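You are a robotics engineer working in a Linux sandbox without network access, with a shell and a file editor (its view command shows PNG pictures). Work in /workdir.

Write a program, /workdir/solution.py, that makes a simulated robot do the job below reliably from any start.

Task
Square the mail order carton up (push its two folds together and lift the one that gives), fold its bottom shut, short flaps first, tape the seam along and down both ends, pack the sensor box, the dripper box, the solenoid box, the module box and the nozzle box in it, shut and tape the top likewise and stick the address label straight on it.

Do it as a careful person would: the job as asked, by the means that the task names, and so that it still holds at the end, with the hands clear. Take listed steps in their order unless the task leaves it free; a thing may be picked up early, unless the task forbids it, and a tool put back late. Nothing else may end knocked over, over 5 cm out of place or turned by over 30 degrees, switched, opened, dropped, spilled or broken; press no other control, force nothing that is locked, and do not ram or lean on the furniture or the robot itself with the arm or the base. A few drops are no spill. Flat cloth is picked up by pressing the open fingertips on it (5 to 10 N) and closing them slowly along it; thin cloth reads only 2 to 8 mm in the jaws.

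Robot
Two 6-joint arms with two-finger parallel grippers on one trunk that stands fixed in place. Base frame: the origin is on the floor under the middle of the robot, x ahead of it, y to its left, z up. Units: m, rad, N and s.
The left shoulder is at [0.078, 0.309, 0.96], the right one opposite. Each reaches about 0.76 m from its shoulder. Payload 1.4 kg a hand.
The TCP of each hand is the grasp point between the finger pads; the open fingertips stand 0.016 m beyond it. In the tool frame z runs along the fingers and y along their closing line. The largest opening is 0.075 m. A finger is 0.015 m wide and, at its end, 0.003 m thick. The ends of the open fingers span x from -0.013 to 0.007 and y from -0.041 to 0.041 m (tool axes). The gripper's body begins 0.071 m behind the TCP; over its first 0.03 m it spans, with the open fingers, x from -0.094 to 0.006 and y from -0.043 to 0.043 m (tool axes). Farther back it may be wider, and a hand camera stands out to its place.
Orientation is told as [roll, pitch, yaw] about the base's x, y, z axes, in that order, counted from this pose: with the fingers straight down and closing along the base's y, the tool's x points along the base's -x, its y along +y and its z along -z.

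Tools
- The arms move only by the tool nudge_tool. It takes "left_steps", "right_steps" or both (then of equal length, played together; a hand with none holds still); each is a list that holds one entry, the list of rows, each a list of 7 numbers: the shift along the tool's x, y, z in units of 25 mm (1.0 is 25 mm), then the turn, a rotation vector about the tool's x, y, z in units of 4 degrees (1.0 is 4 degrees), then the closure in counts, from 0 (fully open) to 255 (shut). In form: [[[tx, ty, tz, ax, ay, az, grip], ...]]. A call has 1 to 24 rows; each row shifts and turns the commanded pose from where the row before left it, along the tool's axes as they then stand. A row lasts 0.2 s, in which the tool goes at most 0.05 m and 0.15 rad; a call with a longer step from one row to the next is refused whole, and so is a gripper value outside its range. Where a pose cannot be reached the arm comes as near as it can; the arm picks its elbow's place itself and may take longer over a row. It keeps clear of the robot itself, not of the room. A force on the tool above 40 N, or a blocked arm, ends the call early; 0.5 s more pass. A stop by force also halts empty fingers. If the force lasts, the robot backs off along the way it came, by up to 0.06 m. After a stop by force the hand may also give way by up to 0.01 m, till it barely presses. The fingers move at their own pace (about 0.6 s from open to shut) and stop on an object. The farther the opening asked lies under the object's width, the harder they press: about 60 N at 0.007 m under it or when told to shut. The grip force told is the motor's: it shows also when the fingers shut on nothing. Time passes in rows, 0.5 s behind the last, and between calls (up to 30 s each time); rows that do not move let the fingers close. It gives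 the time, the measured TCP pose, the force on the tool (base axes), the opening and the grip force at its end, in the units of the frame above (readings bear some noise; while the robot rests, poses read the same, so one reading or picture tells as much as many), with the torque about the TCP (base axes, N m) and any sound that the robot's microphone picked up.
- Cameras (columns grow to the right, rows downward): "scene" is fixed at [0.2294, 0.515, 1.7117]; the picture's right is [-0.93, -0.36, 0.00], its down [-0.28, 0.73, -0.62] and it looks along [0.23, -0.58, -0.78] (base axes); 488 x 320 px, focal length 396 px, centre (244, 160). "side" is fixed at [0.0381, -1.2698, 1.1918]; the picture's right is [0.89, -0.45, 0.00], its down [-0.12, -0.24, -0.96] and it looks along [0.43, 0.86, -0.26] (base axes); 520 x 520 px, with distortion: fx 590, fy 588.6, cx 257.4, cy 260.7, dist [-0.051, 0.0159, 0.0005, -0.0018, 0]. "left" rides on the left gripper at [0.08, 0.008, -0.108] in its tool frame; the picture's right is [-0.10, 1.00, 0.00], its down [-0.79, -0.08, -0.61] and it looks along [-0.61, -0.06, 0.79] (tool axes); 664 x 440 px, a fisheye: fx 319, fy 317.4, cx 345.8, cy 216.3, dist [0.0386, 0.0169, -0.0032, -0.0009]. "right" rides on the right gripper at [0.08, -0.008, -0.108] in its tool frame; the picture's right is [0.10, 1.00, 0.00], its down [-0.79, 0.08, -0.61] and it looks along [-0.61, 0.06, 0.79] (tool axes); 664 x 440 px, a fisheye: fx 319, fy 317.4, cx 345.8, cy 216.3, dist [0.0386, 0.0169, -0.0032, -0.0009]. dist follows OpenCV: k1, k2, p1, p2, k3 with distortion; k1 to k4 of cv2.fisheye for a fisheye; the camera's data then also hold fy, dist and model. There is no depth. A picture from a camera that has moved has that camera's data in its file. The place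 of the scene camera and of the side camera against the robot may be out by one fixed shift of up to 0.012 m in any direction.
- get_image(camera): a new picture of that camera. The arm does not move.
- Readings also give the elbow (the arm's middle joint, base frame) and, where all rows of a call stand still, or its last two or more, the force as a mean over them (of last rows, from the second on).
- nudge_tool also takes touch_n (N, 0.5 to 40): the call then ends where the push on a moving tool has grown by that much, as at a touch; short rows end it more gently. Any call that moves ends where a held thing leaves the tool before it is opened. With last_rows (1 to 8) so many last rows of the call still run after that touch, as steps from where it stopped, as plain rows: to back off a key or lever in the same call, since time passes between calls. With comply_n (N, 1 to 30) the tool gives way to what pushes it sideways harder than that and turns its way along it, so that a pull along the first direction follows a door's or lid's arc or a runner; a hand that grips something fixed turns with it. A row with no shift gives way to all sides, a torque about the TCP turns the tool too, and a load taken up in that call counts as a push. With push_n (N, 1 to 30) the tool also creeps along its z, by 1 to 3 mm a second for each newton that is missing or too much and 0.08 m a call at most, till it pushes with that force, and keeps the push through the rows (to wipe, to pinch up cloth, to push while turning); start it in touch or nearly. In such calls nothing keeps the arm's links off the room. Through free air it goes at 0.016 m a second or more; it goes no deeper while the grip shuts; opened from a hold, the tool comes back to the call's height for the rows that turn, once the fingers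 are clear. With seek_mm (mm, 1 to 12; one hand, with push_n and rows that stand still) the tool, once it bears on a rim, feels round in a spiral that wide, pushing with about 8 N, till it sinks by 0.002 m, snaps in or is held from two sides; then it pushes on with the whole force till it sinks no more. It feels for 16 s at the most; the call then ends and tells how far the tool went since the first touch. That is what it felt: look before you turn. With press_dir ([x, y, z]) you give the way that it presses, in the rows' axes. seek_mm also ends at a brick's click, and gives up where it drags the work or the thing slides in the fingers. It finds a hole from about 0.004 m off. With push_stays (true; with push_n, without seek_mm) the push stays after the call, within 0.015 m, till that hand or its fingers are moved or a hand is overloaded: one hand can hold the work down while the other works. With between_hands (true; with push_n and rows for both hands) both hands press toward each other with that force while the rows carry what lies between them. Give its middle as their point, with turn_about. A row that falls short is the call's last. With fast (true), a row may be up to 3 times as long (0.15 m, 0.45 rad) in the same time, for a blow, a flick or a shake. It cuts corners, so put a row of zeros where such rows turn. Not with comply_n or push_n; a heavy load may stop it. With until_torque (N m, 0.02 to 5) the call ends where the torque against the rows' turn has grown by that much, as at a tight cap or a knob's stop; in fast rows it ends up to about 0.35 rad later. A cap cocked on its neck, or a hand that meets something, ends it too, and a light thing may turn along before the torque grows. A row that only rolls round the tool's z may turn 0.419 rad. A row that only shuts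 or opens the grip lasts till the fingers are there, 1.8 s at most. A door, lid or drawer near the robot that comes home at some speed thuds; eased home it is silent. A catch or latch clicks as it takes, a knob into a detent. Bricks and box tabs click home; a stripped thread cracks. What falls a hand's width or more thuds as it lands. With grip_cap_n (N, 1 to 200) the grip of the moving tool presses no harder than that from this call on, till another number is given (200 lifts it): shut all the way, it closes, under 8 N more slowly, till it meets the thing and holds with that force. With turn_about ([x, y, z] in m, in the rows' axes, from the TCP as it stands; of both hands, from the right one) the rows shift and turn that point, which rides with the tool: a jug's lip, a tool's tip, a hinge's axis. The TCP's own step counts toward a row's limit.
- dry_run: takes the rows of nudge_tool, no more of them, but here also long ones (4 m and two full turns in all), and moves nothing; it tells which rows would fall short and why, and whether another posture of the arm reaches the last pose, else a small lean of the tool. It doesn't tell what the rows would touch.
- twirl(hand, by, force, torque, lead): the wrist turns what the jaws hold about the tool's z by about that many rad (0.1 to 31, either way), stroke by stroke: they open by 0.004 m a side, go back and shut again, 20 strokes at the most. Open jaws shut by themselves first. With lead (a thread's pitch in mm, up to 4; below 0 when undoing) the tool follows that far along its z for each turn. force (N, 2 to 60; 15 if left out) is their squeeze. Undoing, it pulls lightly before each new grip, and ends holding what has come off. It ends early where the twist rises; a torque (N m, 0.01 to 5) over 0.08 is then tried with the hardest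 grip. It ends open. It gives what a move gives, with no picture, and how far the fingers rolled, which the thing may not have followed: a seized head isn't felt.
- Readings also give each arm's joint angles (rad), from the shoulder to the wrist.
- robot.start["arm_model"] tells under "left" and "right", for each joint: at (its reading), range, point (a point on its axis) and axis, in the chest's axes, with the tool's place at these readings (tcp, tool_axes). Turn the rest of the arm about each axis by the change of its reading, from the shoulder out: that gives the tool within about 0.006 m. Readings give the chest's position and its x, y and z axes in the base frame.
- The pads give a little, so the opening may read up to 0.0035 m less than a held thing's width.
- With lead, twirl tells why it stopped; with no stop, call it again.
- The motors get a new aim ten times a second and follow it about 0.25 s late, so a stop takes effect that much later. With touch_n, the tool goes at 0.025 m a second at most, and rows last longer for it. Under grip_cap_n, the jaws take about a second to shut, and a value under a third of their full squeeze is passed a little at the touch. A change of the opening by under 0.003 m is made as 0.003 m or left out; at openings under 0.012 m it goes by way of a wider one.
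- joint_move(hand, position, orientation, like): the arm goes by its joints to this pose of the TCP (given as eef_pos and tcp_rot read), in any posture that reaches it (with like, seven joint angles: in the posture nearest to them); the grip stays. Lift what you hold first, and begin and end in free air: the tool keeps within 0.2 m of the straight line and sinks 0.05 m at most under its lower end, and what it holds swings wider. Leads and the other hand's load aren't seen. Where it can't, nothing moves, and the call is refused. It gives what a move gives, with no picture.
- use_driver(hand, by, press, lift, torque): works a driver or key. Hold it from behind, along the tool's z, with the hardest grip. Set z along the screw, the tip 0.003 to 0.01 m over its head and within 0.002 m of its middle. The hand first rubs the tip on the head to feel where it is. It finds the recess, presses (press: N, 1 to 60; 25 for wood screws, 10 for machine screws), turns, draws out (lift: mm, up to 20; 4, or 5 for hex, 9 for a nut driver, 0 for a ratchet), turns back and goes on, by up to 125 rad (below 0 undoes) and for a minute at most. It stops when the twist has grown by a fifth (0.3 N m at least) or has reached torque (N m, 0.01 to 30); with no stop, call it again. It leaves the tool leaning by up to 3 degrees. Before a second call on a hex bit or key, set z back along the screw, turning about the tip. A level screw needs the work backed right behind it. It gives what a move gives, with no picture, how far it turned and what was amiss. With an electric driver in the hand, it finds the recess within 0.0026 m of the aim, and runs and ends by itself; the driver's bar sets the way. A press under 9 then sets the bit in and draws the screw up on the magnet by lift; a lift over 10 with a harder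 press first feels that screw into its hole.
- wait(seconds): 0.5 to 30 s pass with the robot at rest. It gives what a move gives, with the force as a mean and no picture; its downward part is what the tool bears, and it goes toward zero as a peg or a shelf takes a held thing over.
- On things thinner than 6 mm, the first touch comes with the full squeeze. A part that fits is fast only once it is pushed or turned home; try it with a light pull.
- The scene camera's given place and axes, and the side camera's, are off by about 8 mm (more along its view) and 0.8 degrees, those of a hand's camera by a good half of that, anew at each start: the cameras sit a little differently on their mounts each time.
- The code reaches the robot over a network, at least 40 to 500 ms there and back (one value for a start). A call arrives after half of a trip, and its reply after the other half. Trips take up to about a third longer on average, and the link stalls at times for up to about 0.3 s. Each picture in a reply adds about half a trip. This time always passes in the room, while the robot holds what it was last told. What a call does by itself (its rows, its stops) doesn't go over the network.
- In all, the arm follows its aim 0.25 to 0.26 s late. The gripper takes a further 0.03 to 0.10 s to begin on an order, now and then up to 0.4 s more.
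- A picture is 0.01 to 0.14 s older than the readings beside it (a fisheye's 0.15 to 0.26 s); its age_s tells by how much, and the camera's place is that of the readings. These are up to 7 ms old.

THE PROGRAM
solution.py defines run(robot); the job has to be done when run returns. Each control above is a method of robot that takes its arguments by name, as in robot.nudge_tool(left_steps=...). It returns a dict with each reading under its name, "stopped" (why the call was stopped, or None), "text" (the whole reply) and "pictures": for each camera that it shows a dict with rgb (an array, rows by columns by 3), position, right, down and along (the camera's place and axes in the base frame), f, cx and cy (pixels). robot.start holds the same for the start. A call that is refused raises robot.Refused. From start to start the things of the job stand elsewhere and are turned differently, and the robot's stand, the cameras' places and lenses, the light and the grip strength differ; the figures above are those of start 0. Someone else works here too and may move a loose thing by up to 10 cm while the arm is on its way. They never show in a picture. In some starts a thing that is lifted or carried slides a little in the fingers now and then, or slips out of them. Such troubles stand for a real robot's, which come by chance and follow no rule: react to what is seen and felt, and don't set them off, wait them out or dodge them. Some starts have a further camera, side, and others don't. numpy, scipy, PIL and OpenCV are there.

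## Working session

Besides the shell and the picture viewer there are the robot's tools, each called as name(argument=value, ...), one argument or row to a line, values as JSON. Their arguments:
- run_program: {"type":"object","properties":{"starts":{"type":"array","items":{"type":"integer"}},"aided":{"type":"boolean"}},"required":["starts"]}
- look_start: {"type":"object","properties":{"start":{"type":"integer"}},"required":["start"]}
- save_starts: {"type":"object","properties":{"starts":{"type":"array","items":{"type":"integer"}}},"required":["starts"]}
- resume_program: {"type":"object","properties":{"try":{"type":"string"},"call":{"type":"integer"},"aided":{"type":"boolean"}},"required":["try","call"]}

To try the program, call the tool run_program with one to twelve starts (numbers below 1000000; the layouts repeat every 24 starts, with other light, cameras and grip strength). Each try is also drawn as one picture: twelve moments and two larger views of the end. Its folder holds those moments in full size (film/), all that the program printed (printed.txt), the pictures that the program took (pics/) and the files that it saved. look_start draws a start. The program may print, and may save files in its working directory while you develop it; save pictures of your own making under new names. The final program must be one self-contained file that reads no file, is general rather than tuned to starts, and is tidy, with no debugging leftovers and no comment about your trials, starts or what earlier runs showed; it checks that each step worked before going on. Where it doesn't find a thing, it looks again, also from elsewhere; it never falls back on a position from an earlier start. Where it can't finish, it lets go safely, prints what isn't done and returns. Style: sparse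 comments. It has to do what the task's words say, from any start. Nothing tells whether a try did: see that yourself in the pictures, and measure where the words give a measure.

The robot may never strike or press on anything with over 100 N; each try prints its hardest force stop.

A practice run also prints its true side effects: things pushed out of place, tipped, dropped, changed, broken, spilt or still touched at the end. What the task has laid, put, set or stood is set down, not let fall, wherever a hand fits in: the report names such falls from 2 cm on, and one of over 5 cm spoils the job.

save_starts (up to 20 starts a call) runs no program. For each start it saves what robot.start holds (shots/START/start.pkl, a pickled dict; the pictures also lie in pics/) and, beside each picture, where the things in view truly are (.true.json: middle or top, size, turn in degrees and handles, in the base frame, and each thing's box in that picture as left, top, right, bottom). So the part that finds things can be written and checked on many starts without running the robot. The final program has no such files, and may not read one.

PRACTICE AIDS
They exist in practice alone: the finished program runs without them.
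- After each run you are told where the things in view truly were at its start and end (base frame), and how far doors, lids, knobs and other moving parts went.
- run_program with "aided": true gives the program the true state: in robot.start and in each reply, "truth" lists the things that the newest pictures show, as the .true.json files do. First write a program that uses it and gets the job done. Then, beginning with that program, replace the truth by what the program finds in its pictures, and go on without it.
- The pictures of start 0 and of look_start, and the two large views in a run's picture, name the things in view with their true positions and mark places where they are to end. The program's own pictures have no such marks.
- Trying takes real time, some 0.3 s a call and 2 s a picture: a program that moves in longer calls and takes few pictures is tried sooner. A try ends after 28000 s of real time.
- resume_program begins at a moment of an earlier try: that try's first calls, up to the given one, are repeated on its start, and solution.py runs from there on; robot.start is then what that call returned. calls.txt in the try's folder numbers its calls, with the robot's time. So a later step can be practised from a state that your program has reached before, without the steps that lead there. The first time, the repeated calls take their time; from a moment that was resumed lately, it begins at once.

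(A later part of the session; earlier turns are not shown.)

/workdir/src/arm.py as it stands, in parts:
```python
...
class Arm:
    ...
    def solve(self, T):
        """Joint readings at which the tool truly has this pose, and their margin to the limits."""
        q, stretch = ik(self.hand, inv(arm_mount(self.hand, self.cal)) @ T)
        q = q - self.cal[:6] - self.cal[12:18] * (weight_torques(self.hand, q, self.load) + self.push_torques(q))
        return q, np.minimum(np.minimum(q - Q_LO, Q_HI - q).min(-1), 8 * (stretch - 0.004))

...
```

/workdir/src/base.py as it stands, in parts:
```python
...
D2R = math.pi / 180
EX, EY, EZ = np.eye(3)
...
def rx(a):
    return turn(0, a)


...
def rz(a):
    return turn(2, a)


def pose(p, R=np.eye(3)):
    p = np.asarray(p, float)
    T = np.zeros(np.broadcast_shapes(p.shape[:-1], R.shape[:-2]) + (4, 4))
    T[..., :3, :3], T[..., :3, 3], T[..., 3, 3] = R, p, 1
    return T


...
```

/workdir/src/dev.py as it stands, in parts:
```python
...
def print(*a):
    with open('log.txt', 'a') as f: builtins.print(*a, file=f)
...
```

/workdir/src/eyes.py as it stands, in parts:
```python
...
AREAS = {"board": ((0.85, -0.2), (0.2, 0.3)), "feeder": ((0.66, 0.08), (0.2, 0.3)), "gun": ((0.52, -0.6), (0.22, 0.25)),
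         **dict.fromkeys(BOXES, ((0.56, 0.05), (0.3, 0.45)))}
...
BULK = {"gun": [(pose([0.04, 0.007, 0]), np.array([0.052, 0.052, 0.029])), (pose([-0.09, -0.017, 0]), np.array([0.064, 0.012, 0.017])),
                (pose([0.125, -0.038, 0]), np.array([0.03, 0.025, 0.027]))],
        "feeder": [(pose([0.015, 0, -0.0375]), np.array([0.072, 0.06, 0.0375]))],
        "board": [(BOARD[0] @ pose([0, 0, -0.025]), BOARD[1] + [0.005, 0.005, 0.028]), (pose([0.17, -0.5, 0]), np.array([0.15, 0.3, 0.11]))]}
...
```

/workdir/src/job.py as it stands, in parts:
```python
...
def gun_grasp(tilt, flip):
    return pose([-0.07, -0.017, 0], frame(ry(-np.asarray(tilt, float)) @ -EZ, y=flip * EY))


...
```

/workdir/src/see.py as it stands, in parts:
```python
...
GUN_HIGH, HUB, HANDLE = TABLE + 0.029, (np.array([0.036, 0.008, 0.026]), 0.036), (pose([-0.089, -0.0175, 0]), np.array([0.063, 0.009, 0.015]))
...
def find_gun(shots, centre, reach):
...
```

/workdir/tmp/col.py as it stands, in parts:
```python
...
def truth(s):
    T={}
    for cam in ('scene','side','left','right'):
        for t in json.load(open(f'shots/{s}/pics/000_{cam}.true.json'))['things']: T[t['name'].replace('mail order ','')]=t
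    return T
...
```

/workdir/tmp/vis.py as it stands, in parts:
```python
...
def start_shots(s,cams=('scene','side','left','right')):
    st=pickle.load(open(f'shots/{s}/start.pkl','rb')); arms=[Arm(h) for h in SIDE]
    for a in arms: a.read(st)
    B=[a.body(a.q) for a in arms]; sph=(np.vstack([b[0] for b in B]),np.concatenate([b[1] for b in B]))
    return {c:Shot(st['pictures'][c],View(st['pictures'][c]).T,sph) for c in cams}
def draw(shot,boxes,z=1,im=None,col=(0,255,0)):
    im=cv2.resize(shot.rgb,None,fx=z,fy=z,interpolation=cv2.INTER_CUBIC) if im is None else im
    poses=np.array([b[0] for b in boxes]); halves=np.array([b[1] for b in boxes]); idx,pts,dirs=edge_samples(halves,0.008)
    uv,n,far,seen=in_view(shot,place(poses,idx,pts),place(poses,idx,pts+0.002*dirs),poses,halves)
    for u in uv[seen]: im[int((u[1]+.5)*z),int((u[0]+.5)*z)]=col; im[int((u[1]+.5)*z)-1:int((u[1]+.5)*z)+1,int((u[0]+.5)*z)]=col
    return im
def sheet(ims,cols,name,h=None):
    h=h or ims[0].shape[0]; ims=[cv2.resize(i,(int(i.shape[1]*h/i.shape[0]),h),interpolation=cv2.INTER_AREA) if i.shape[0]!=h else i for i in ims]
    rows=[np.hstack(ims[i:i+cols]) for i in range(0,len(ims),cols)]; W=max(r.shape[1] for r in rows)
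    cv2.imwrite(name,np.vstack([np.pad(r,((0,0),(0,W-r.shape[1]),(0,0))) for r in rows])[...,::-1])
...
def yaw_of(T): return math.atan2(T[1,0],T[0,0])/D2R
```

```bash
cd /workdir && cat src/see.py src/cam.py; cat tmp/fake.py; cat tmp/vis.py
```

```text
# ---------------------------------------------------------------- finding things in pictures
# colours as log(R/G) and log(B/G), counted from the table's
COLOURS = [("table", 0, 0), ("grey", 0.13, -0.12), ("card", 0.33, -0.41), ("tape", 0.52, -0.7), ("red", 0.9, -0.13), ("red", 0.55, -0.13),
           ("blue", -0.3, 0.4), ("green", -0.5, -0.42), ("green", -0.2, -0.3), ("teal", -0.5, -0.09), ("yellow", 0.33, -0.95),
           ("yellow", 0.22, -0.6), ("purple", 0.33, 0.48)]
KINDS = [*dict.fromkeys(colour[0] for colour in COLOURS), "white", "dark", "hidden"]
KIND_OF = np.array([KINDS.index(colour[0]) for colour in COLOURS], np.uint8)[
    norm(grid(*[np.arange(-80, 80) / 50] * 2).T[:, None] - [colour[1:] for colour in COLOURS]).argmin(1)].reshape(160, 160)
TABLE_SPOTS = grid(np.linspace(0.38, 0.8, 30), np.linspace(-0.75, 0.35, 70), (TABLE,)).T


def worth(rest=-0.25, **given):
    """What a point of a model gains by falling on each kind of pixel."""
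    return np.array([{"table": -1, "dark": 0, "hidden": 0, **given}.get(kind, rest) for kind in KINDS], np.float32)


def among(*kinds):
    return np.isin(KINDS, kinds)


class Shot(View):
    """A picture whose pixels are sorted by colour; the robot, given as spheres, hides some."""

    def __init__(self, pic, T, spheres, tint=None):
        super().__init__(pic)
        self.T = T
        logs = np.log(cv2.GaussianBlur(self.rgb.astype(np.float32), (0, 0), 0.7) + 8)
        tone = logs @ np.array([[1, 0, 1 / 3], [-1, -1, 1 / 3], [0, 1, 1 / 3]], np.float32)
        uv = self.project(TABLE_SPOTS)
        table = self.sample(tone, uv[np.all((uv > 0) & (uv < self.size - 1), 1)])[0]
        self.tint = np.array([-0.12, 0.1, 5.0]) if tint is None else tint
        for reach in (0.12, 0.06) if tint is None else (0.05,):
            like = table[(norm(table[:, :2] - self.tint[:2]) < reach) & (table[:, 2] > 4.2)]
            if len(like) > 40:
                self.tint = np.median(like, 0)
        self.tone = tone - self.tint.astype(np.float32)
        u, v, light = cv2.split(self.tone)
        self.kind = KIND_OF[tuple(np.clip(c * 50 + 80.5, 0, 159).astype(np.int16) for c in (u, v))]
        self.kind[(self.kind == 1) & (light > 0.08) | (self.kind < 2) & (logs[..., 0] > 5.49)] = KINDS.index("white")
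        self.kind[(self.kind < 2) & (light < -0.6)] = KINDS.index("dark")
        self.kind[cv2.morphologyEx((self.kind == 0).astype(np.uint8), cv2.MORPH_TOPHAT, np.ones((5, 5))) > 0] = KINDS.index("grey")
        near = np.zeros_like(self.kind)
        for level, swell in ((1, 1.9), (2, 1.1)):
            for centre, p, radius in zip(self.project(spheres[0]), apply(inv(T), spheres[0]), spheres[1]):
                if p[2] > 0.3 * norm(p) and norm(p) > radius + 0.03:
                    cv2.circle(near, centre.astype(int).tolist(), int(self.f[0] * (swell * radius / norm(p) + 0.012 * (3 - level))), level, -1)
        self.kind[near + (self.kind == KINDS.index("dark")) > 1] = KINDS.index("hidden")
        self.kind[[0, -1]] = self.kind[:, [0, -1]] = KINDS.index("hidden")

    def kinds(self, uv):
        at = np.clip(uv + 0.5, 0, self.size - 1).astype(np.int32)
        return self.kind[at[..., 1], at[..., 0]]

    def edges(self, uv, normal, span, inside, rim):
        """Looks along normals for an edge of a thing of the inside colours: gives its offset, its strength, and if it could show."""
        t = np.arange(-math.ceil(span.max()) - 3, math.ceil(span.max()) + 4.0)
        line = uv[:, None] + normal[:, None] * t[:, None]
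        aside = normal[:, None, ::-1] * [1.0, -1.0]
        tone = sum(self.sample(self.tone, line + k * aside) for k in (-1.2, 0, 1.2)) / 3
        step = norm((tone[:, 3:-1] - tone[:, 1:-3]) * [1.5, 1.5, 1])
        before, here, after = step[:, :-2], step[:, 1:-1], step[:, 2:]
        kind, t = self.kinds(line), t[3:-3]
        blind = among("hidden", *["dark"] * (not inside[KINDS.index("white")]))[kind]
        inner, outer = inside[kind[:, :-6]] | inside[kind[:, 1:-5]], inside[kind[:, 6:]] & inside[kind[:, 5:-1]]
        fits = np.where(rim[:, None], inner & ~outer & ~blind[:, 6:], (inner | outer) & (kind[:, 3:-3] != len(KINDS) - 1))
        strength = np.minimum(here / 0.3, 1) * (fits & (here >= before) & (here >= after) & (np.abs(t) <= span[:, None]))
        rows, k = np.arange(len(uv)), np.argmax(strength / (1 + (t / span[:, None]) ** 2), 1)
        a, b, c = before[rows, k], here[rows, k], after[rows, k]
        middle = len(t) // 2
        return t[k] + 0.5 * (a - c) / np.minimum(a - 2 * b + c, -1e-6), strength[rows, k], ~blind[:, middle:middle + 7:6].any(1)


def hit_depth(origin, dirs, poses, halves):
    """Distance along each ray to the nearest box (inf where it misses all)."""
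    o = ((origin - poses[:, None, :3, 3]) @ poses[:, :3, :3])[:, 0].T[..., None]
    per = 1 / (np.moveaxis(poses[:, :3, :3], 2, 0) @ dirs.T + 1e-12)
    middle, half = -o * per, np.abs(halves.T[..., None] * per)
    near, far = (middle - half).max(0), (middle + half).min(0)
    return np.where((near <= far) & (far > 0), near, np.inf).min(0)


def edge_samples(halves, step):
    """Points along the boxes' edges: box index, place and direction in the box's frame."""
    parts = []
    for (box, half), a in itertools.product(enumerate(halves), range(3)):
        if half[a] > 0.005:
            n = max(2, int(2 * half[a] / step))
            pts = np.roll(grid((np.arange(n) + 0.5) / n * 2 - 1, (-1, 1), (-1, 1)).T, a, 1) * half
            parts.append((np.full(len(pts), box), pts, np.tile(np.eye(3)[a], (len(pts), 1))))
    return [np.concatenate(part) for part in zip(*parts)]


def place(poses, idx, pts):
    T = np.take(poses[..., :3, :], idx, -3)
    return T[..., 0] * pts[:, :1] + T[..., 1] * pts[:, 1:2] + T[..., 2] * pts[:, 2:] + T[..., 3]


def in_view(shot, points, ahead, poses, halves):
    """Pixels, picture normals and distances of edge points, and which of them the boxes leave in view."""
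    uv = shot.project(points)
    along = shot.project(ahead) - uv
    rays, far = unit(points - shot.T[:3, 3]), norm(points - shot.T[:3, 3])
    seen = np.all((uv > 4) & (uv < shot.size - 5), 1) & (norm(along) * far > 0.25 * shot.f[0] * norm(ahead - points))
    seen &= hit_depth(shot.T[:3, 3], rays, poses, halves) > far - 0.002
    return uv, unit(along[:, ::-1] * [1, -1] + 1e-9), far, seen


def scan(shots, points, gains, make, axes, count=1):
    """Searches a grid for poses at which the points fall well on their colours; gives the best few with their scores."""
    gains = np.broadcast_to(gains, (len(points), len(KINDS)))

    def score(X):
        T = make(X)
        P = points @ np.swapaxes(T[:, :3, :3], 1, 2) + T[:, None, :3, 3]
        return sum(gains[np.arange(len(points)), shot.kinds(shot.project(P))].mean(1) for shot in shots)

    cells, step = grid(*axes).T, np.array([axis[1] - axis[0] for axis in axes])
    moves, scores, found = grid(*[(-1, 0, 1)] * len(axes)).T * step, score(cells), []
    for _ in range(count):
        X = cells[np.argsort(-scores)[:12]]
        for level in (2, 4):
            X = np.unique((X[:, None] + moves / level).reshape(-1, len(axes)), axis=0)
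            rated = score(X)
            X = X[np.argsort(-rated)[:12]]
        found.append((X[0], rated.max()))
        scores[np.all(np.abs(cells - X[0]) < 2.1 * step, 1)] = -np.inf
    return found


def fit(shots, shape, halves, sigma, inside, spans, x=None, inner=False, step=0.008):
    """Fits the parameters of boxes to the edges in the shots; gives them, their information and the share of the outline found."""
    idx, pts, dirs = edge_samples(halves, step)
    prior = np.diag(np.asarray(sigma, float) ** -2)
    x = np.zeros(len(sigma)) if x is None else x
    for span in spans:
        poses = np.array([shape(x + 1e-4 * e) for e in np.eye(len(x) + 1, len(x), -1)])
        points, ahead = place(poses, idx, pts), place(poses[0], idx, pts + 0.002 * dirs)
        rows = []
        for shot in shots:
            uv, normal, far, seen = in_view(shot, points[0], ahead, poses[0], halves)
            k = np.flatnonzero(seen)
            if len(k) > 3:
                rays = shot.rays(uv[k] + normal[k] * np.array([0.1, 2.5, -0.1, -2.5])[:, None, None]).reshape(-1, 3)
                plus, minus = np.isfinite(hit_depth(shot.T[:3, 3], rays, poses[0], halves)).reshape(2, 2, -1).any(1)
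                normal[k[plus]] *= -1
                k, rim = k[inner | (plus != minus)], (plus != minus)[inner | (plus != minus)]
            if len(k) > 3:
                reach = np.maximum(span * shot.f[0] / far[k], 2.5)
                slopes = ((shot.project(points[1:, k]) - uv[k]) * normal[k]).sum(-1).T / 1e-4
                rows.append((slopes, reach, rim, *shot.edges(uv[k], normal[k], reach, inside, rim)))
        if not rows:
            return x, prior, 0.0
        J, reach, rim, offset, strength, open_view = (np.concatenate(column) for column in zip(*rows))
        dx = np.zeros(len(x))
        for share in (0.6, 0.4, 0.25, 0.25):
            scale = np.maximum(share * reach, 0.8)
            weight = strength * np.where(rim, 1, 0.4) / (scale ** 2 + (offset - J @ dx) ** 2) / (1 + ((offset - J @ dx) / scale) ** 2 / 4)
            info = (J.T * weight) @ J / 4 + prior
            dx = np.linalg.solve(info, J.T @ (weight * offset) / 4 - prior @ x)
        x = x + dx
    found = (strength > 0.3) & (np.abs(offset - J @ dx) < 0.6 * reach)
    return x, info, (found & rim & open_view).sum() / ((rim & open_view).sum() + 6)


def planar(x):
    x = np.asarray(x, float)
    return pose(x[..., :3] * [1, 1, 0], rz(x[..., 2]))


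def face_points(poses, halves, count):
    """Points strewn over the boxes' faces, the more the nearer to an edge."""
    rng = np.random.default_rng(1)
    areas = (np.prod(halves, -1, keepdims=True) / halves).ravel()
    box, axis = np.divmod(np.searchsorted(np.cumsum(areas) / areas.sum(), (np.arange(count) + 0.5) / count), 3)
    pts = np.sin(rng.uniform(-1.3, 1.3, (count, 3)))
    pts[np.arange(count), axis] = np.where(axis == 2, 1, np.sign(pts[np.arange(count), axis]))
    return place(np.asarray(poses), box, pts * np.asarray(halves)[box])


# ---------------------------------------------------------------- the things on the table
BOXES = {"sensor": ("blue", (0.085, 0.05, 0.04)), "dripper": ("green", (0.075, 0.048, 0.035)), "solenoid": ("red", (0.065, 0.045, 0.04)),
         "module": ("teal", (0.06, 0.042, 0.032)), "nozzle": ("yellow", (0.06, 0.04, 0.03))}
CARD_COLOURS, ON_CARD = among("card", "tape"), worth(-0.7, card=0.4, tape=0)
LABEL, LABEL_HIGH = np.array([0.057, 0.038]), TABLE + 0.075
FEEDER = pose([0.026, 0, -0.0375]), np.array([0.059, 0.06, 0.0375])
GUN_HIGH, HUB, HANDLE = TABLE + 0.029, (np.array([0.036, 0.008, 0.026]), 0.036), (pose([-0.089, -0.0175, 0]), np.array([0.063, 0.009, 0.015]))
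BOARD = pose([0, 0, 0], ry(-60 * D2R)) @ pose([0.15, 0, 0]), np.array([0.152, 0.212, 0.001])


def around(centre, reach, step):
    return centre + np.arange(-math.ceil(reach / step), math.ceil(reach / step) + 1) * step


def surest(finds):
    return max(finds, key=lambda found: found[-1])


def find(shots, parts, colours, points, gains, high, axes, spans=(0.008, 0.004, 0.003)):
    """Finds a thing that stands on the table: its pose, its half sizes and the share of its outline found."""
    poses, halves = (np.array(column) for column in zip(*parts))

    def settled(T):
        x, _, share = fit(shots, lambda x: T @ planar(x) @ poses, halves, (0.008, 0.008, 0.15), among(*colours), spans, step=0.005)
        return T @ planar(x), halves[0], share

    return surest(settled(pose(high * EZ) @ planar(x)) for x, _ in scan(shots, points, gains, lambda X: pose(high * EZ) @ planar(X), axes, 4))


def area(centre, reach, step):
    return [around(c, r, step) for c, r in zip(centre, np.broadcast_to(reach, 2))]


def find_box(shots, name, centre, reach, floor=TABLE):
    """Finds a box by its colour, on its bottom or, failing that, on a side or an end."""
    colour, size = BOXES[name]
    lump = face_points([np.eye(4)], [0.4 * np.array(size)], 33)
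    spot, amount = scan(shots, lump, worth(0, table=0, **{colour: 1}), lambda X: pose(np.c_[X, np.full(len(X), floor + 0.02)]),
                        area(centre, reach, 0.015))[0]
    gains, finds = worth(-0.4, white=0.35, grey=0.2, **{colour: 0.5}), []
    for order in ((0, 1, 2), (0, 2, 1), (1, 2, 0)):
        half = np.take(size, order) / 2
        T, _, share = find(shots, [(np.eye(4), half)], (colour, "white"), face_points([np.eye(4)], [half], 100), gains, floor + half[2],
                           [*area(spot, 0.024, 0.008), np.arange(12) * math.pi / 12], (0.012, 0.007, 0.004, 0.003))
        finds.append((T, half, share * (amount > 0.08) - 0.1 * bool(finds)))
        if share > 0.75:
            break
    return surest(finds)


def find_gun(shots, centre, reach):
    middle, radius = HUB
    ring = rz(np.arange(12) * math.pi / 6)[..., 0]
    hub = [(pose(middle, rz(k * math.pi / 6)), radius * np.array([0.975, 0.26, 0.03])) for k in range(6)]
    red = np.vstack([middle + 0.8 * radius * ring, face_points(*zip(HANDLE), 30)])
    gains = np.array([worth(red=1)] * len(red) + [worth(tape=1, card=0.7)] * len(ring))
    return find(shots, [HANDLE, *hub], ("red",), np.vstack([red, middle + 0.047 * ring]), gains, GUN_HIGH,
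                [*area(centre, reach, 0.02), around(0, 3, 0.2)])


def find_feeder(shots, centre, reach):
    half = np.r_[LABEL, 0.0002]
    sheet, sides = face_points([np.eye(4)], [half], 50), face_points(*zip(FEEDER), 90)
    sides = sides[(sides[:, 2] < -0.04) & (sides[:, 0] > 0)]
    gains = np.array([worth(white=0.6, grey=0.3, dark=-0.3)] * len(sheet) + [worth(-0.5, dark=0.6, table=-0.7)] * len(sides))
    return find(shots, [(np.eye(4), half)], ("white",), np.vstack([sheet, sides]), gains, LABEL_HIGH,
                [*area(centre, reach, 0.02), around(0, 0.8, 0.2)])


def find_board(shots, centre, reach):
    points = face_points(*zip(BOARD), 120)
    return find(shots, [BOARD], ("white",), points, worth(white=1, grey=0), TABLE,
                [*area(centre, reach, 0.03), around(0, 0.6, 0.15)], (0.02, 0.01, 0.006))


def find_thing(shots, name, centre, reach):
    if name in BOXES:
        return find_box(shots, name, centre, reach)
    return {"gun": find_gun, "feeder": find_feeder, "board": find_board}[name](shots, centre, reach)


def find_edge(shots, points, way, places):
    """Where the table begins, going one way from these points."""
    probe = np.vstack([points + off * way for off in (0.005, 0.015, 0.025, -0.005, -0.015, -0.025)])
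    gains = np.repeat([worth(0, table=1), worth(0, table=-1)], len(probe) // 2, 0)
    return scan(shots, probe, gains, lambda X: pose(X * way), [places])[0][0][0]


def altered(carton, x):
    """The carton shifted, turned and sheared by the first four of x, and its upper flaps bent by the rest."""
    M, flaps = pose(carton.middle[:3, 3]), carton.flaps.copy()
    flaps[carton.upper, :len(x) - 4] += x[4:]
    return Carton(M @ planar(x) @ inv(M) @ carton.T, carton.shear + x[3], flaps)


def flap_evidence(shots, carton, wall, angles):
    """How well the pictures bear out each of these angles of an upper flap."""
    end, (poses, halves) = carton.upper, carton.plates()
    k, out = 4 + 4 * end + wall, 2 * end - 1
    hinge = poses[wall] @ pose(out * halves[wall, 0] * EX)
    frames, wide = hinge @ pose(np.zeros(3), ry(-out * angles)), halves[k, 1]
    free, sides = grid((FLAP,), np.linspace(-0.92, 0.92, 18) * wide, (0,)).T, grid(np.linspace(0.03, FLAP, 7), (-wide, wide), (0,)).T
    local, dirs = np.vstack([free, sides]) * [out, 1, 1], np.repeat([EY, EX], [len(free), len(sides)], 0)
    points, ahead, inner = ((p @ np.swapaxes(frames[:, :3, :3], 1, 2) + frames[:, None, :3, 3]).reshape(-1, 3)
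                            for p in (local, local + 0.002 * dirs, local * [0.93, 0.93, 1]))
    total = np.zeros(len(points))
    for shot in shots:
        uv, normal, far, seen = in_view(shot, points, ahead, np.delete(poses, k, 0), np.delete(halves, k, 0))
        if seen.any():
            span = np.maximum(0.003 * shot.f[0] / far[seen], 1.5)
            _, strength, open_view = shot.edges(uv[seen], normal[seen], span, CARD_COLOURS, np.zeros(seen.sum(), bool))
            total[seen] += (np.sqrt(strength) - 0.45) * open_view + 0.7 * np.minimum(ON_CARD[shot.kinds(shot.project(inner[seen]))], 0)
    return total.reshape(len(angles), -1).mean(1)


def find_carton(shots, guess, reach, turn, bent=True):
    """The carton near where and how it is expected, and the share of its outline found."""
    halves = guess.plates()[1]
    lying = not guess.stands and bent and guess.shear > 0.1
    finds = []
    for shear in guess.shear + np.array([0, -0.3, 0.3, -0.6, -0.9] if lying else [0]):
        carton = guess.but(shear=shear)
        M = pose(carton.middle[:3, 3])
        points = face_points(inv(M) @ carton.plates()[0], halves, 240)
        x, score = scan(shots, points, ON_CARD, lambda X: M @ planar(X), [*area((0, 0), reach, 0.024), around(0, turn, 0.14)])[0]
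        finds.append((altered(carton, np.r_[x, 0]), score))
    carton = surest(finds)[0]
    sigma = [0.015, 0.015, 0.1, 0.2 if lying else 0.04 if carton.stands else 1e-4]
    carton = altered(carton, fit(shots, lambda x: altered(carton, x).plates()[0], halves, sigma, CARD_COLOURS, (0.016, 0.008))[0])
    if carton.stands and bent:
        angles = np.arange(-21, 142, 3) * D2R
        for wall in (0, 2, 1, 3) * 2:
            doubt = np.minimum(((angles - guess.flaps[guess.upper, wall]) / 0.6) ** 2, 1)
            carton = carton.folded(carton.upper, (wall,), angles[np.argmax(flap_evidence(shots, carton, wall, angles) - 0.15 * doubt)])
    sigma = sigma + [0.05] * 4 * carton.stands
    x, _, share = fit(shots, lambda x: altered(carton, x).plates()[0], halves, sigma, CARD_COLOURS, (0.008, 0.004, 0.003), inner=carton.stands)
    return altered(carton, x), share


# ---------------------------------------------------------------- cameras
class View:
    """One picture with its camera model; T is the camera's pose (x right, y down, z along)."""

    def __init__(self, pic):
        self.rgb = pic["rgb"]
        self.size = np.array(self.rgb.shape[1::-1])
        self.f = np.array([pic["f"], pic.get("fy", pic["f"])], float)
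        self.c = np.array([pic["cx"], pic["cy"]], float)
        self.model = pic.get("model")
        self.dist = np.array(pic.get("dist", [0] * 5), float)
        u, _, vt = np.linalg.svd(np.array([pic["right"], pic["down"], pic["along"]], float).T)
        self.T = pose(pic["position"], u @ vt)

    def _bend(self, th):
        k, t2 = self.dist, th * th
        return th * (1 + t2 * (k[0] + t2 * (k[1] + t2 * (k[2] + t2 * k[3]))))

    def project(self, pts, T=None):
        T = self.T if T is None else T
        p = (np.asarray(pts, float) - T[:3, 3]) @ T[:3, :3]
        if self.model == "fisheye":
            r = np.hypot(p[..., 0], p[..., 1]) + 1e-12
            xy = p[..., :2] * (self._bend(np.minimum(np.arctan2(r, p[..., 2]), 1.7)) / r)[..., None]
        else:
            xy = p[..., :2] / np.maximum(p[..., 2:], 1e-3)
            r2 = np.minimum((xy ** 2).sum(-1, keepdims=True), 2.0)
            xy = xy * (1 + r2 * (self.dist[0] + r2 * self.dist[1]))
        return xy * self.f + self.c

    def rays(self, uv):
        xy = (np.asarray(uv, float) - self.c) / self.f
        if self.model == "fisheye":
            rd = np.linalg.norm(xy, axis=-1, keepdims=True) + 1e-12
            th = rd.copy()
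            for _ in range(8):
                th = th * rd / self._bend(th)
            d = np.concatenate([xy / rd * np.sin(th), np.cos(th)], -1)
        else:
            und = xy
            for _ in range(5):
                r2 = (und ** 2).sum(-1, keepdims=True)
                und = xy / (1 + r2 * (self.dist[0] + r2 * self.dist[1]))
            d = np.concatenate([und, np.ones_like(und[..., :1])], -1)
            d /= np.linalg.norm(d, axis=-1, keepdims=True)
        return d @ self.T[:3, :3].T

    def sample(self, img, uv):
        uv = np.asarray(uv, np.float32).reshape(-1, uv.shape[-2], 2) if uv.size else np.zeros((1, 1, 2), np.float32)
        return cv2.remap(img, uv[..., 0], uv[..., 1], cv2.INTER_LINEAR, borderMode=cv2.BORDER_REPLICATE)
# offline stand-in: ideal arms, things are where the program believes
import sys,json,glob,os; sys.path.insert(0,'/workdir/tmp')
from vis import *
import solution
class Fake:
    class Refused(Exception): pass
    def __init__(self,s=0):
        self.start=pickle.load(open(f'/workdir/shots/{s}/start.pkl','rb')); self.start.pop('truth',None)
        self.q={h:joints_of(h,self.start[h+'_joint angles']) for h in SIDE}; self.gap={h:0.075 for h in SIDE}; self.t=0; self.stop=0
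    def reply(self):
        r={'stopped':None,'text':'','time_s':self.t}
        for h,q in self.q.items():
            s=-SIDE[h]; r[h+'_joint angles']=[s*q[0],q[1],0,q[2]+math.pi/2,q[3]+math.pi/2,s*q[4]+math.pi/2,s*q[5]]
            r[h+'_finger_gap']=self.gap[h]; r[h+'_contact_force']=[0,0,0]
        return r
    def joint_move(self,**k): return self.reply()
    def wait(self,**k): return self.reply()
    def nudge_tool(self,**k):
        for h in SIDE:
            if h+'_steps' in k:
                T=fk(h,self.q[h])
                for r in k[h+'_steps'][0]: T=T@pose(np.array(r[:3])*0.025,rotv(np.array(r[3:6])*4*D2R)); self.gap[h]=max(0.075*(1-r[6]/255),self.stop if r[6]==255 and (k.get('grip_cap_n') or self.gap[h]==self.stop) else 0)
                self.q[h]=ik(h,T)[0]; n=len(k[h+'_steps'][0])
        self.t+=0.2*n+0.9
        return self.reply()
class Ideal(Job):
    def setup(b,s):
        os.chdir('/workdir'); T=truth(s); sh=list(start_shots(s).values()); os.makedirs(f'/workdir/tmp/fk{s}',exist_ok=True); os.chdir(f'/workdir/tmp/fk{s}'); open('log.txt','w')
        b.carton=Carton(true_carton(T)); b.calibrated=True; b.unknown=[]
        for a in b.arms: a.leads=0*a.leads; b.sync(a)
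        for n,v in BOXES.items():
            t=T.get(n+' box'); b.things[n]=(pose(t['centre'],rz(t['yaw']*D2R)),np.array(v[1])/2) if t else find_box(sh,n,*AREAS[n])[:2]
        t=T['address label']; b.things['feeder']=pose(t['centre'],rz((t['yaw']+90)*D2R)),np.zeros(3)
        b.things['gun']=find_gun(sh,*AREAS['gun'])[:2]; P,h,share=find_board(sh,*AREAS['board'])
        b.things['board']=(P if share>0.4 else pose([0.8,-0.3,TABLE])),h
        b.edge=find_edge(sh,grid((0,),np.linspace(-0.75,0.3,40),(TABLE,)).T,EX,np.arange(0.15,0.5,0.01)); r=-find_edge(sh,grid(np.linspace(0.4,0.75,20),(0,),(TABLE,)).T,-EY,np.arange(-0.8,-0.25,0.01)); b.rims=r-1.4,r
        solution.print('edge',b.edge,r,'gun',b.things['gun'][0][:2,3],'board',P[:2,3],share)
    def shoot(b,*c): return [None]
    def seek(b,name,shots=()): pass
    def glance(b,arm,name): b.link.robot.stop=0.02 if name=='gun' else 2*b.things[name][1][1]; return np.eye(4)
    def pinch(b,arm,f): b.link.robot.stop=0; super().pinch(arm,f)
    def take_label(b): b.link.robot.stop=0; super().take_label()
    def confirm(b,*a): pass
    def see_carton(b,*arms): b.look(b.carton.middle[:3,3]+0.04*EZ*b.carton.stands,0.38,arms)
    def aid_step(b,words): solution.print('[%d %.0fs] == %s'%(b.link.n,b.link.t,words))
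    def roll(b,S,along,up,tilt,push=(0,0),speed=0.04):
        b.follow({b.right:b.rolling(S,along,up,tilt)},speed); end=LONG/2+CARD
        return along+0.02*(0.003<up<0.01 and along<-end),up-0.02*(along>end+0.005)
    def aid_tape(b): pass
solution.LEADS[:]=0; solution.STIFF[:]=1e9
if __name__=='__main__':
    for s in map(int,sys.argv[1:]):
        b=Ideal(Link(Fake(s))); b.setup(s); guarded(b); L=open('log.txt').read().split('\n')
        builtins.print(s,L[-2],*[l for l in L if l.startswith(("Couldn","Gave",'  File')) or 'Error' in l][:6],sep='\n   ',flush=True)
import sys; sys.path.insert(0,'/workdir/tmp')
from col import *
PAL=np.array([(90,130,190),(128,128,128),(190,140,80),(255,120,0),(255,0,0),(0,0,255),(0,160,0),(0,220,220),(255,255,0),(160,0,200),(255,255,255),(30,30,30),(255,0,255)],np.uint8)
def start_shots(s,cams=('scene','side','left','right')):
    st=pickle.load(open(f'shots/{s}/start.pkl','rb')); arms=[Arm(h) for h in SIDE]
    for a in arms: a.read(st)
    B=[a.body(a.q) for a in arms]; sph=(np.vstack([b[0] for b in B]),np.concatenate([b[1] for b in B]))
    return {c:Shot(st['pictures'][c],View(st['pictures'][c]).T,sph) for c in cams}
def draw(shot,boxes,z=1,im=None,col=(0,255,0)):
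    im=cv2.resize(shot.rgb,None,fx=z,fy=z,interpolation=cv2.INTER_CUBIC) if im is None else im
    poses=np.array([b[0] for b in boxes]); halves=np.array([b[1] for b in boxes]); idx,pts,dirs=edge_samples(halves,0.008)
    uv,n,far,seen=in_view(shot,place(poses,idx,pts),place(poses,idx,pts+0.002*dirs),poses,halves)
    for u in uv[seen]: im[int((u[1]+.5)*z),int((u[0]+.5)*z)]=col; im[int((u[1]+.5)*z)-1:int((u[1]+.5)*z)+1,int((u[0]+.5)*z)]=col
    return im
def sheet(ims,cols,name,h=None):
    h=h or ims[0].shape[0]; ims=[cv2.resize(i,(int(i.shape[1]*h/i.shape[0]),h),interpolation=cv2.INTER_AREA) if i.shape[0]!=h else i for i in ims]
    rows=[np.hstack(ims[i:i+cols]) for i in range(0,len(ims),cols)]; W=max(r.shape[1] for r in rows)
    cv2.imwrite(name,np.vstack([np.pad(r,((0,0),(0,W-r.shape[1]),(0,0))) for r in rows])[...,::-1])
def logged(run,s):
    out=[]
    with open(f'/workdir/runs/{run:03d}_start{s}/shots.pkl','rb') as f:
        while True:
            try: out.append(pickle.load(f))
            except EOFError: return out
def shot_of(d):
    s=Shot({**d['pic'],'rgb':cv2.imdecode(d['png'],1)},d['T'],d['spheres'],d['tint']); s.name=d['name']; return s
def ck(run,s,name):
    n,d,truth=pickle.load(open(f'/workdir/runs/{run:03d}_start{s}/ck_{name}.pkl','rb')); b=Job.__new__(Job); b.__dict__.update(unpack(pickle.loads(d),{})); return b
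def yaw_of(T): return math.atan2(T[1,0],T[0,0])/D2R
```

```bash
cd /workdir && for s in 5 10 13 21 16; do echo == $s; head -3 tmp/fk$s/log.txt; done; tail -25 tmp/fk16/log.txt; python3 - <<'E'
import sys; sys.path.insert(0,'/workdir/tmp')
from vis import *
for s in range(24):
    T=truth(s); g=T.get('red tape gun'); print(s, g and (np.round(g['centre'],3), g['yaw']), [k for k in T if 'carton' not in k and 'box' not in k and 'gun' not in k and 'label' not in k])
E
```

```text
== 5
edge 0.30500000000000016 0.4049999999999997 gun [ 0.596 -0.664] board [ 0.805 -0.235] 0.43478260869565216
[2 0s] == turn the tape gun round
   tight turning the tape gun right -11.99 -0.6
== 10
edge 0.2550000000000001 0.3999999999999997 gun [ 0.482 -0.658] board [ 0.761 -0.262] 0.7288888888888889
[2 0s] == turn the tape gun round
   tight turning the tape gun right -10.15 -0.23
== 13
edge 0.30000000000000016 0.5049999999999998 gun [ 0.302 -0.589] board [ 0.805 -0.218] 0.6258234519104084
[2 0s] == turn the tape gun round
   tight turning the tape gun right -0.44 -0.09
== 21
edge 0.31000000000000016 0.3949999999999997 gun [ 0.602 -0.621] board [ 0.725 -0.298] 0.40165876777251186
[2 0s] == turn the tape gun round
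   tight turning the tape gun right -10.6 -0.32
== 16
edge 0.30250000000000016 0.5449999999999998 gun [ 0.524 -0.449] board [ 0.841 -0.182] 0.28388746803069054
[2 0s] == turn the tape gun round
stage 0.46000000000000013 -0.6399999999999999 20.0 29.999999999999996 0.4784230933511555 [1.12  1.146 1.185 0.32  0.371 0.323 0.229 0.22  0.22 ]
   tight reaching into the carton left -1.23
Couldn't pack the solenoid box: the left arm has no posture for reaching into the carton
[283 725s] == look things over
[285 728s] == pack the solenoid box
pack solenoid 0.94
   tight reaching into the carton left -1.23
Couldn't pack the solenoid box: the left arm has no posture for reaching into the carton
[285 728s] == look things over
[287 731s] == pack the solenoid box
pack solenoid 0.94
   tight reaching into the carton left -1.23
Couldn't pack the solenoid box: the left arm has no posture for reaching into the carton
[287 731s] == look things over
[289 734s] == pack the solenoid box
pack solenoid 0.94
   tight reaching into the carton left -1.23
Couldn't pack the solenoid box: the left arm has no posture for reaching into the carton
[289 734s] == look things over
[291 737s] == pack the solenoid box
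pack solenoid 0.94
   tight reaching into the carton left -1.23
Couldn't pack the solenoid box: the left arm has no posture for reaching into the carton
[291 737s] == look things over
Gave up trying to pack the solenoid box
END t 748 cpu 60 taped 1 packed 4 gun 0 label 0
```

```bash
cd /workdir && rm -f log.txt; python3 - <<'E'
import sys; sys.path.insert(0,'/workdir/tmp')
from vis import *
from builtins import print
for s in range(24):
    T=truth(s); g=T.get('red tape gun'); print(s, g and (np.round(g['centre'],3), g['yaw']), [k for k in T if 'carton' not in k and 'box' not in k and 'gun' not in k and 'label' not in k], open(f'tmp/fk{s}/log.txt').readline().strip()[:120])
E
```

```text
0 None [] edge 0.3425000000000002 0.3874999999999997 gun [ 0.566 -0.592] board [ 0.87  -0.306] 0.2863202545068929
1 None [] edge 0.29000000000000015 0.4049999999999997 gun [ 0.505 -0.615] board [ 0.781 -0.384] 0.3722334004024145
2 None [] edge 0.30500000000000016 0.45749999999999974 gun [ 0.569 -0.531] board [ 0.807 -0.199] 0.3373362445414847
3 None [] edge 0.3200000000000002 0.33249999999999963 gun [ 0.542 -0.677] board [ 0.875 -0.362] 0.36449704142011835
4 None [] edge 0.3425000000000002 0.3849999999999997 gun [ 0.564 -0.578] board [ 0.829 -0.321] 0.31441543700340524
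5 None [] edge 0.30500000000000016 0.4049999999999997 gun [ 0.596 -0.664] board [ 0.805 -0.235] 0.43478260869565216
6 None [] edge 0.29750000000000015 0.5024999999999997 gun [ 0.566 -0.517] board [ 0.794 -0.22 ] 0.6678876678876678
7 None [] edge 0.2575000000000001 0.49249999999999977 gun [ 0.515 -0.479] board [ 0.747 -0.215] 0.6540084388185654
8 None [] edge 0.2525000000000001 0.5224999999999997 gun [ 0.571 -0.488] board [ 0.873 -0.093] 0.3271144278606965
9 None [] edge 0.24000000000000007 0.46749999999999975 gun [ 0.442 -0.543] board [ 0.746 -0.183] 0.2654761904761905
10 None [] edge 0.2550000000000001 0.3999999999999997 gun [ 0.482 -0.658] board [ 0.761 -0.262] 0.7288888888888889
11 None [] edge 0.30500000000000016 0.5574999999999999 gun [ 0.58  -0.471] board [ 0.827 -0.245] 0.25263157894736843
12 None [] edge 0.2475000000000001 0.5399999999999998 gun [ 0.556 -0.412] board [ 0.788 -0.192] 0.6183574879227053
13 None [] edge 0.30000000000000016 0.5049999999999998 gun [ 0.302 -0.589] board [ 0.805 -0.218] 0.6258234519104084
14 None [] edge 0.3525000000000002 0.3874999999999997 gun [ 0.571 -0.633] board [ 0.888 -0.324] 0.26537216828478966
15 None [] edge 0.28500000000000014 0.46249999999999974 gun [ 0.494 -0.541] board [ 0.85  -0.239] 0.3148148148148148
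16 None [] edge 0.30250000000000016 0.5449999999999998 gun [ 0.524 -0.449] board [ 0.841 -0.182] 0.28388746803069054
17 None [] edge 0.30750000000000016 0.37749999999999967 gun [ 0.511 -0.615] board [ 0.835 -0.31 ] 0.2175732217573222
18 None [] edge 0.30000000000000016 0.46999999999999975 gun [ 0.589 -0.503] board [ 0.823 -0.195] 0.5353805073431241
19 None [] edge 0.23750000000000007 0.3874999999999997 gun [ 0.447 -0.621] board [ 0.751 -0.346] 0.3333333333333333
20 None [] edge 0.3350000000000002 0.4074999999999997 gun [ 0.644 -0.573] board [ 0.834 -0.376] 0.3514689880304679
21 None [] edge 0.31000000000000016 0.3949999999999997 gun [ 0.602 -0.621] board [ 0.725 -0.298] 0.40165876777251186
22 None [] edge 0.29750000000000015 0.34249999999999964 gun [ 0.561 -0.694] board [ 0.809 -0.41 ] 0.5701559020044543
23 None [] edge 0.2500000000000001 0.4099999999999997 gun [ 0.431 -0.547] board [ 0.714 -0.337] 0.3229665071770335
```

```bash
cd /workdir && python3 - <<'E'
import sys; sys.path.insert(0,'/workdir/tmp')
from vis import *
from builtins import print
ims=[]
for s in (5,10,13,21,20,22):
    S=start_shots(s); sh=list(S.values())
    T,h,share=find_gun(sh,*AREAS['gun']); print(s,T[:2,3],yaw_of(T),share)
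    im=draw(S['side'],[(T@P,hh) for P,hh in BULK['gun']])
    ims.append(im[150:450,100:520])
sheet(ims,3,'tmp/a.png')
E
```

```text
5 [ 0.596 -0.664] 30.795948085779457 0.4006024096385542
10 [ 0.482 -0.658] 33.783580980103274 0.46261682242990654
13 [ 0.302 -0.589] -168.12293594864238 0.41830065359477125
21 [ 0.602 -0.621] 29.77745503197115 0.4597315436241611
20 [ 0.644 -0.573] 4.9458204382936835 0.31954887218045114
22 [ 0.561 -0.694] -13.11824553195832 0.4770992366412214
```

View /workdir/tmp/a.png

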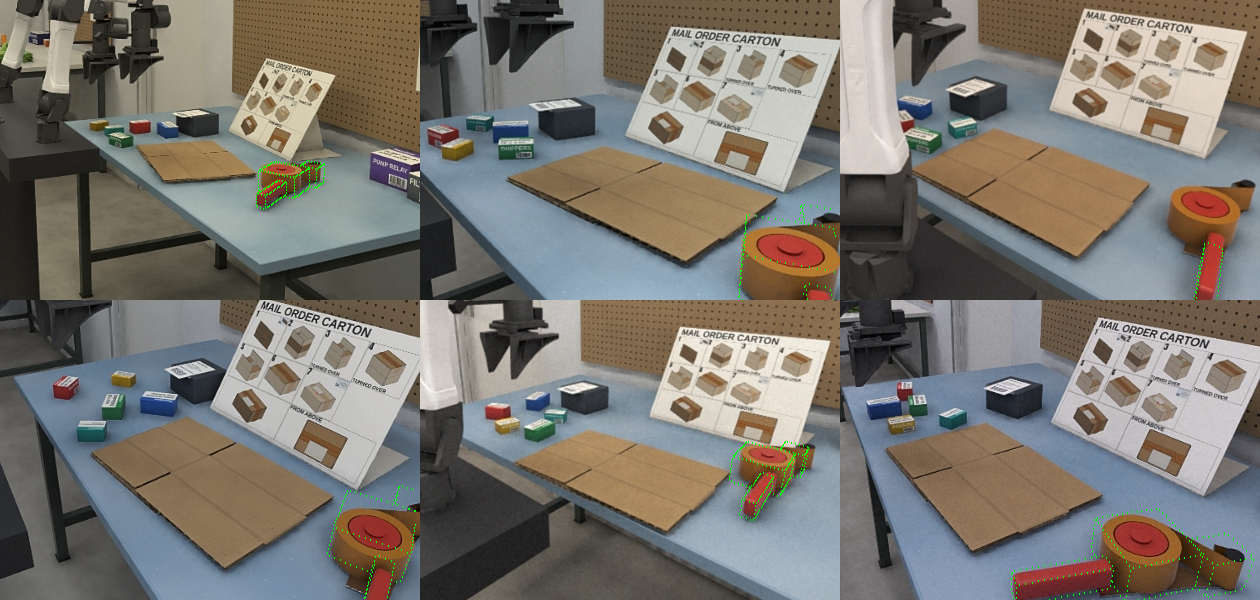

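```bash
cd /workdir && python3 - <<'E'
import sys; sys.path.insert(0,'/workdir/tmp')
from vis import *
from builtins import print
R=Arm('right')
H=np.array([-0.07,-0.017,0])
for s,(x,y,yaw) in {5:(0.596,-0.664,31),10:(0.482,-0.658,34),21:(0.602,-0.621,30),20:(0.644,-0.573,5),22:(0.561,-0.694,-13),'w':(0.62,-0.69,35)}.items():
    gun=pose([x,y,GUN_HIGH],rz(yaw*D2R)); print(s)
    for flip in (1,-1):
      for side in (0,10,20):
        row=[]
        for twist in (0,-12,-24,-35):
            tilt=np.arange(-30,61,5)*D2R
            T=gun@pose(H,rz(twist*D2R)@rx(-side*D2R))@pose(-H)@gun_grasp(tilt,flip)
            q,m=R.solve(np.stack([pose(0.02 * EZ) @ T @ pose([0, 0, -0.05]), T, pose(0.04 * EZ) @ T], -3)); m=m.min(1); k=m.argmax(); row.append('%5.2f@%3d'%(m[k],tilt[k]/D2R))
        print('   flip',flip,'side',side,*row)
E
```

```text
5
   flip 1 side 0 -0.55@ 59 -0.14@ 59  0.15@ 59  0.35@ 59
   flip 1 side 10 -0.25@ 59  0.08@ 59  0.33@ 59  0.49@ 59
   flip 1 side 20  0.01@ 55  0.29@ 59  0.49@ 59  0.61@ 59
   flip -1 side 0 -0.58@ 45 -0.12@ 59 -0.16@ 29 -0.37@ 20
   flip -1 side 10 -0.33@ 35  0.01@ 55 -0.14@ 29 -0.35@ 29
   flip -1 side 20 -0.06@ 25  0.12@ 40 -0.10@ 35 -0.29@ 40
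10
   flip 1 side 0 -0.24@ 29  0.11@ 59  0.54@ 59  0.71@ 55
   flip 1 side 10  0.14@ 29  0.42@ 59  0.70@ 55  0.84@ 55
   flip 1 side 20  0.47@ 29  0.67@ 45  0.86@ 50  1.02@ 50
   flip -1 side 0 -0.23@ 14  0.09@ 45  0.09@ 35 -0.14@ 25
   flip -1 side 10  0.13@ 10  0.35@ 35  0.10@ 40 -0.13@ 35
   flip -1 side 20  0.45@  5  0.40@ 55  0.12@ 40 -0.09@ 40
21
   flip 1 side 0 -0.20@ 59  0.16@ 59  0.42@ 59  0.60@ 59
   flip 1 side 10  0.06@ 59  0.37@ 59  0.59@ 59  0.72@ 59
   flip 1 side 20  0.30@ 59  0.56@ 59  0.73@ 59  0.83@ 59
   flip -1 side 0 -0.23@ 55  0.00@ 35 -0.24@ 25 -0.45@ 20
   flip -1 side 10 -0.03@ 40  0.02@ 35 -0.22@ 29 -0.43@ 29
   flip -1 side 20  0.21@ 29  0.04@ 40 -0.18@ 35 -0.36@ 40
20
   flip 1 side 0  0.72@ 59  0.86@ 59  0.95@ 59  0.98@ 59
   flip 1 side 10  0.85@ 59  0.95@ 59  0.97@ 59  0.97@ 59
   flip 1 side 20  0.97@ 59  0.94@ 55  0.92@ 55  0.96@ 59
   flip -1 side 0 -0.39@ 20 -0.63@ 20 -0.87@ 20 -1.08@-20
   flip -1 side 10 -0.37@ 29 -0.60@ 35 -0.80@ 50 -0.94@ 59
   flip -1 side 20 -0.32@ 40 -0.51@ 50 -0.66@ 59 -0.80@ 59
22
   flip 1 side 0  0.88@ 59  1.00@ 59  0.97@ 59  0.97@ 59
   flip 1 side 10  0.99@ 59  0.97@ 55  0.97@ 55  0.98@ 59
   flip 1 side 20  1.02@ 55  1.04@ 55  0.99@ 55  0.97@ 59
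   flip -1 side 0 -0.50@ 20 -0.73@ 20 -0.97@ 20 -0.98@ 10
   flip -1 side 10 -0.47@ 35 -0.69@ 40 -0.86@ 59 -0.89@-14
   flip -1 side 20 -0.40@ 45 -0.58@ 55 -0.73@ 59 -0.81@-10
w
   flip 1 side 0 -1.02@ 55 -0.57@ 59 -0.26@ 59 -0.04@ 59
   flip 1 side 10 -0.69@ 55 -0.34@ 59 -0.06@ 59  0.11@ 59
   flip 1 side 20 -0.40@ 45 -0.11@ 59  0.11@ 59  0.25@ 59
   flip -1 side 0 -1.02@ 40 -0.57@ 59 -0.21@ 55 -0.30@ 29
   flip -1 side 10 -0.74@ 25 -0.43@ 50 -0.11@ 50 -0.27@ 29
   flip -1 side 20 -0.45@ 14 -0.22@ 35 -0.03@ 35 -0.23@ 35
```

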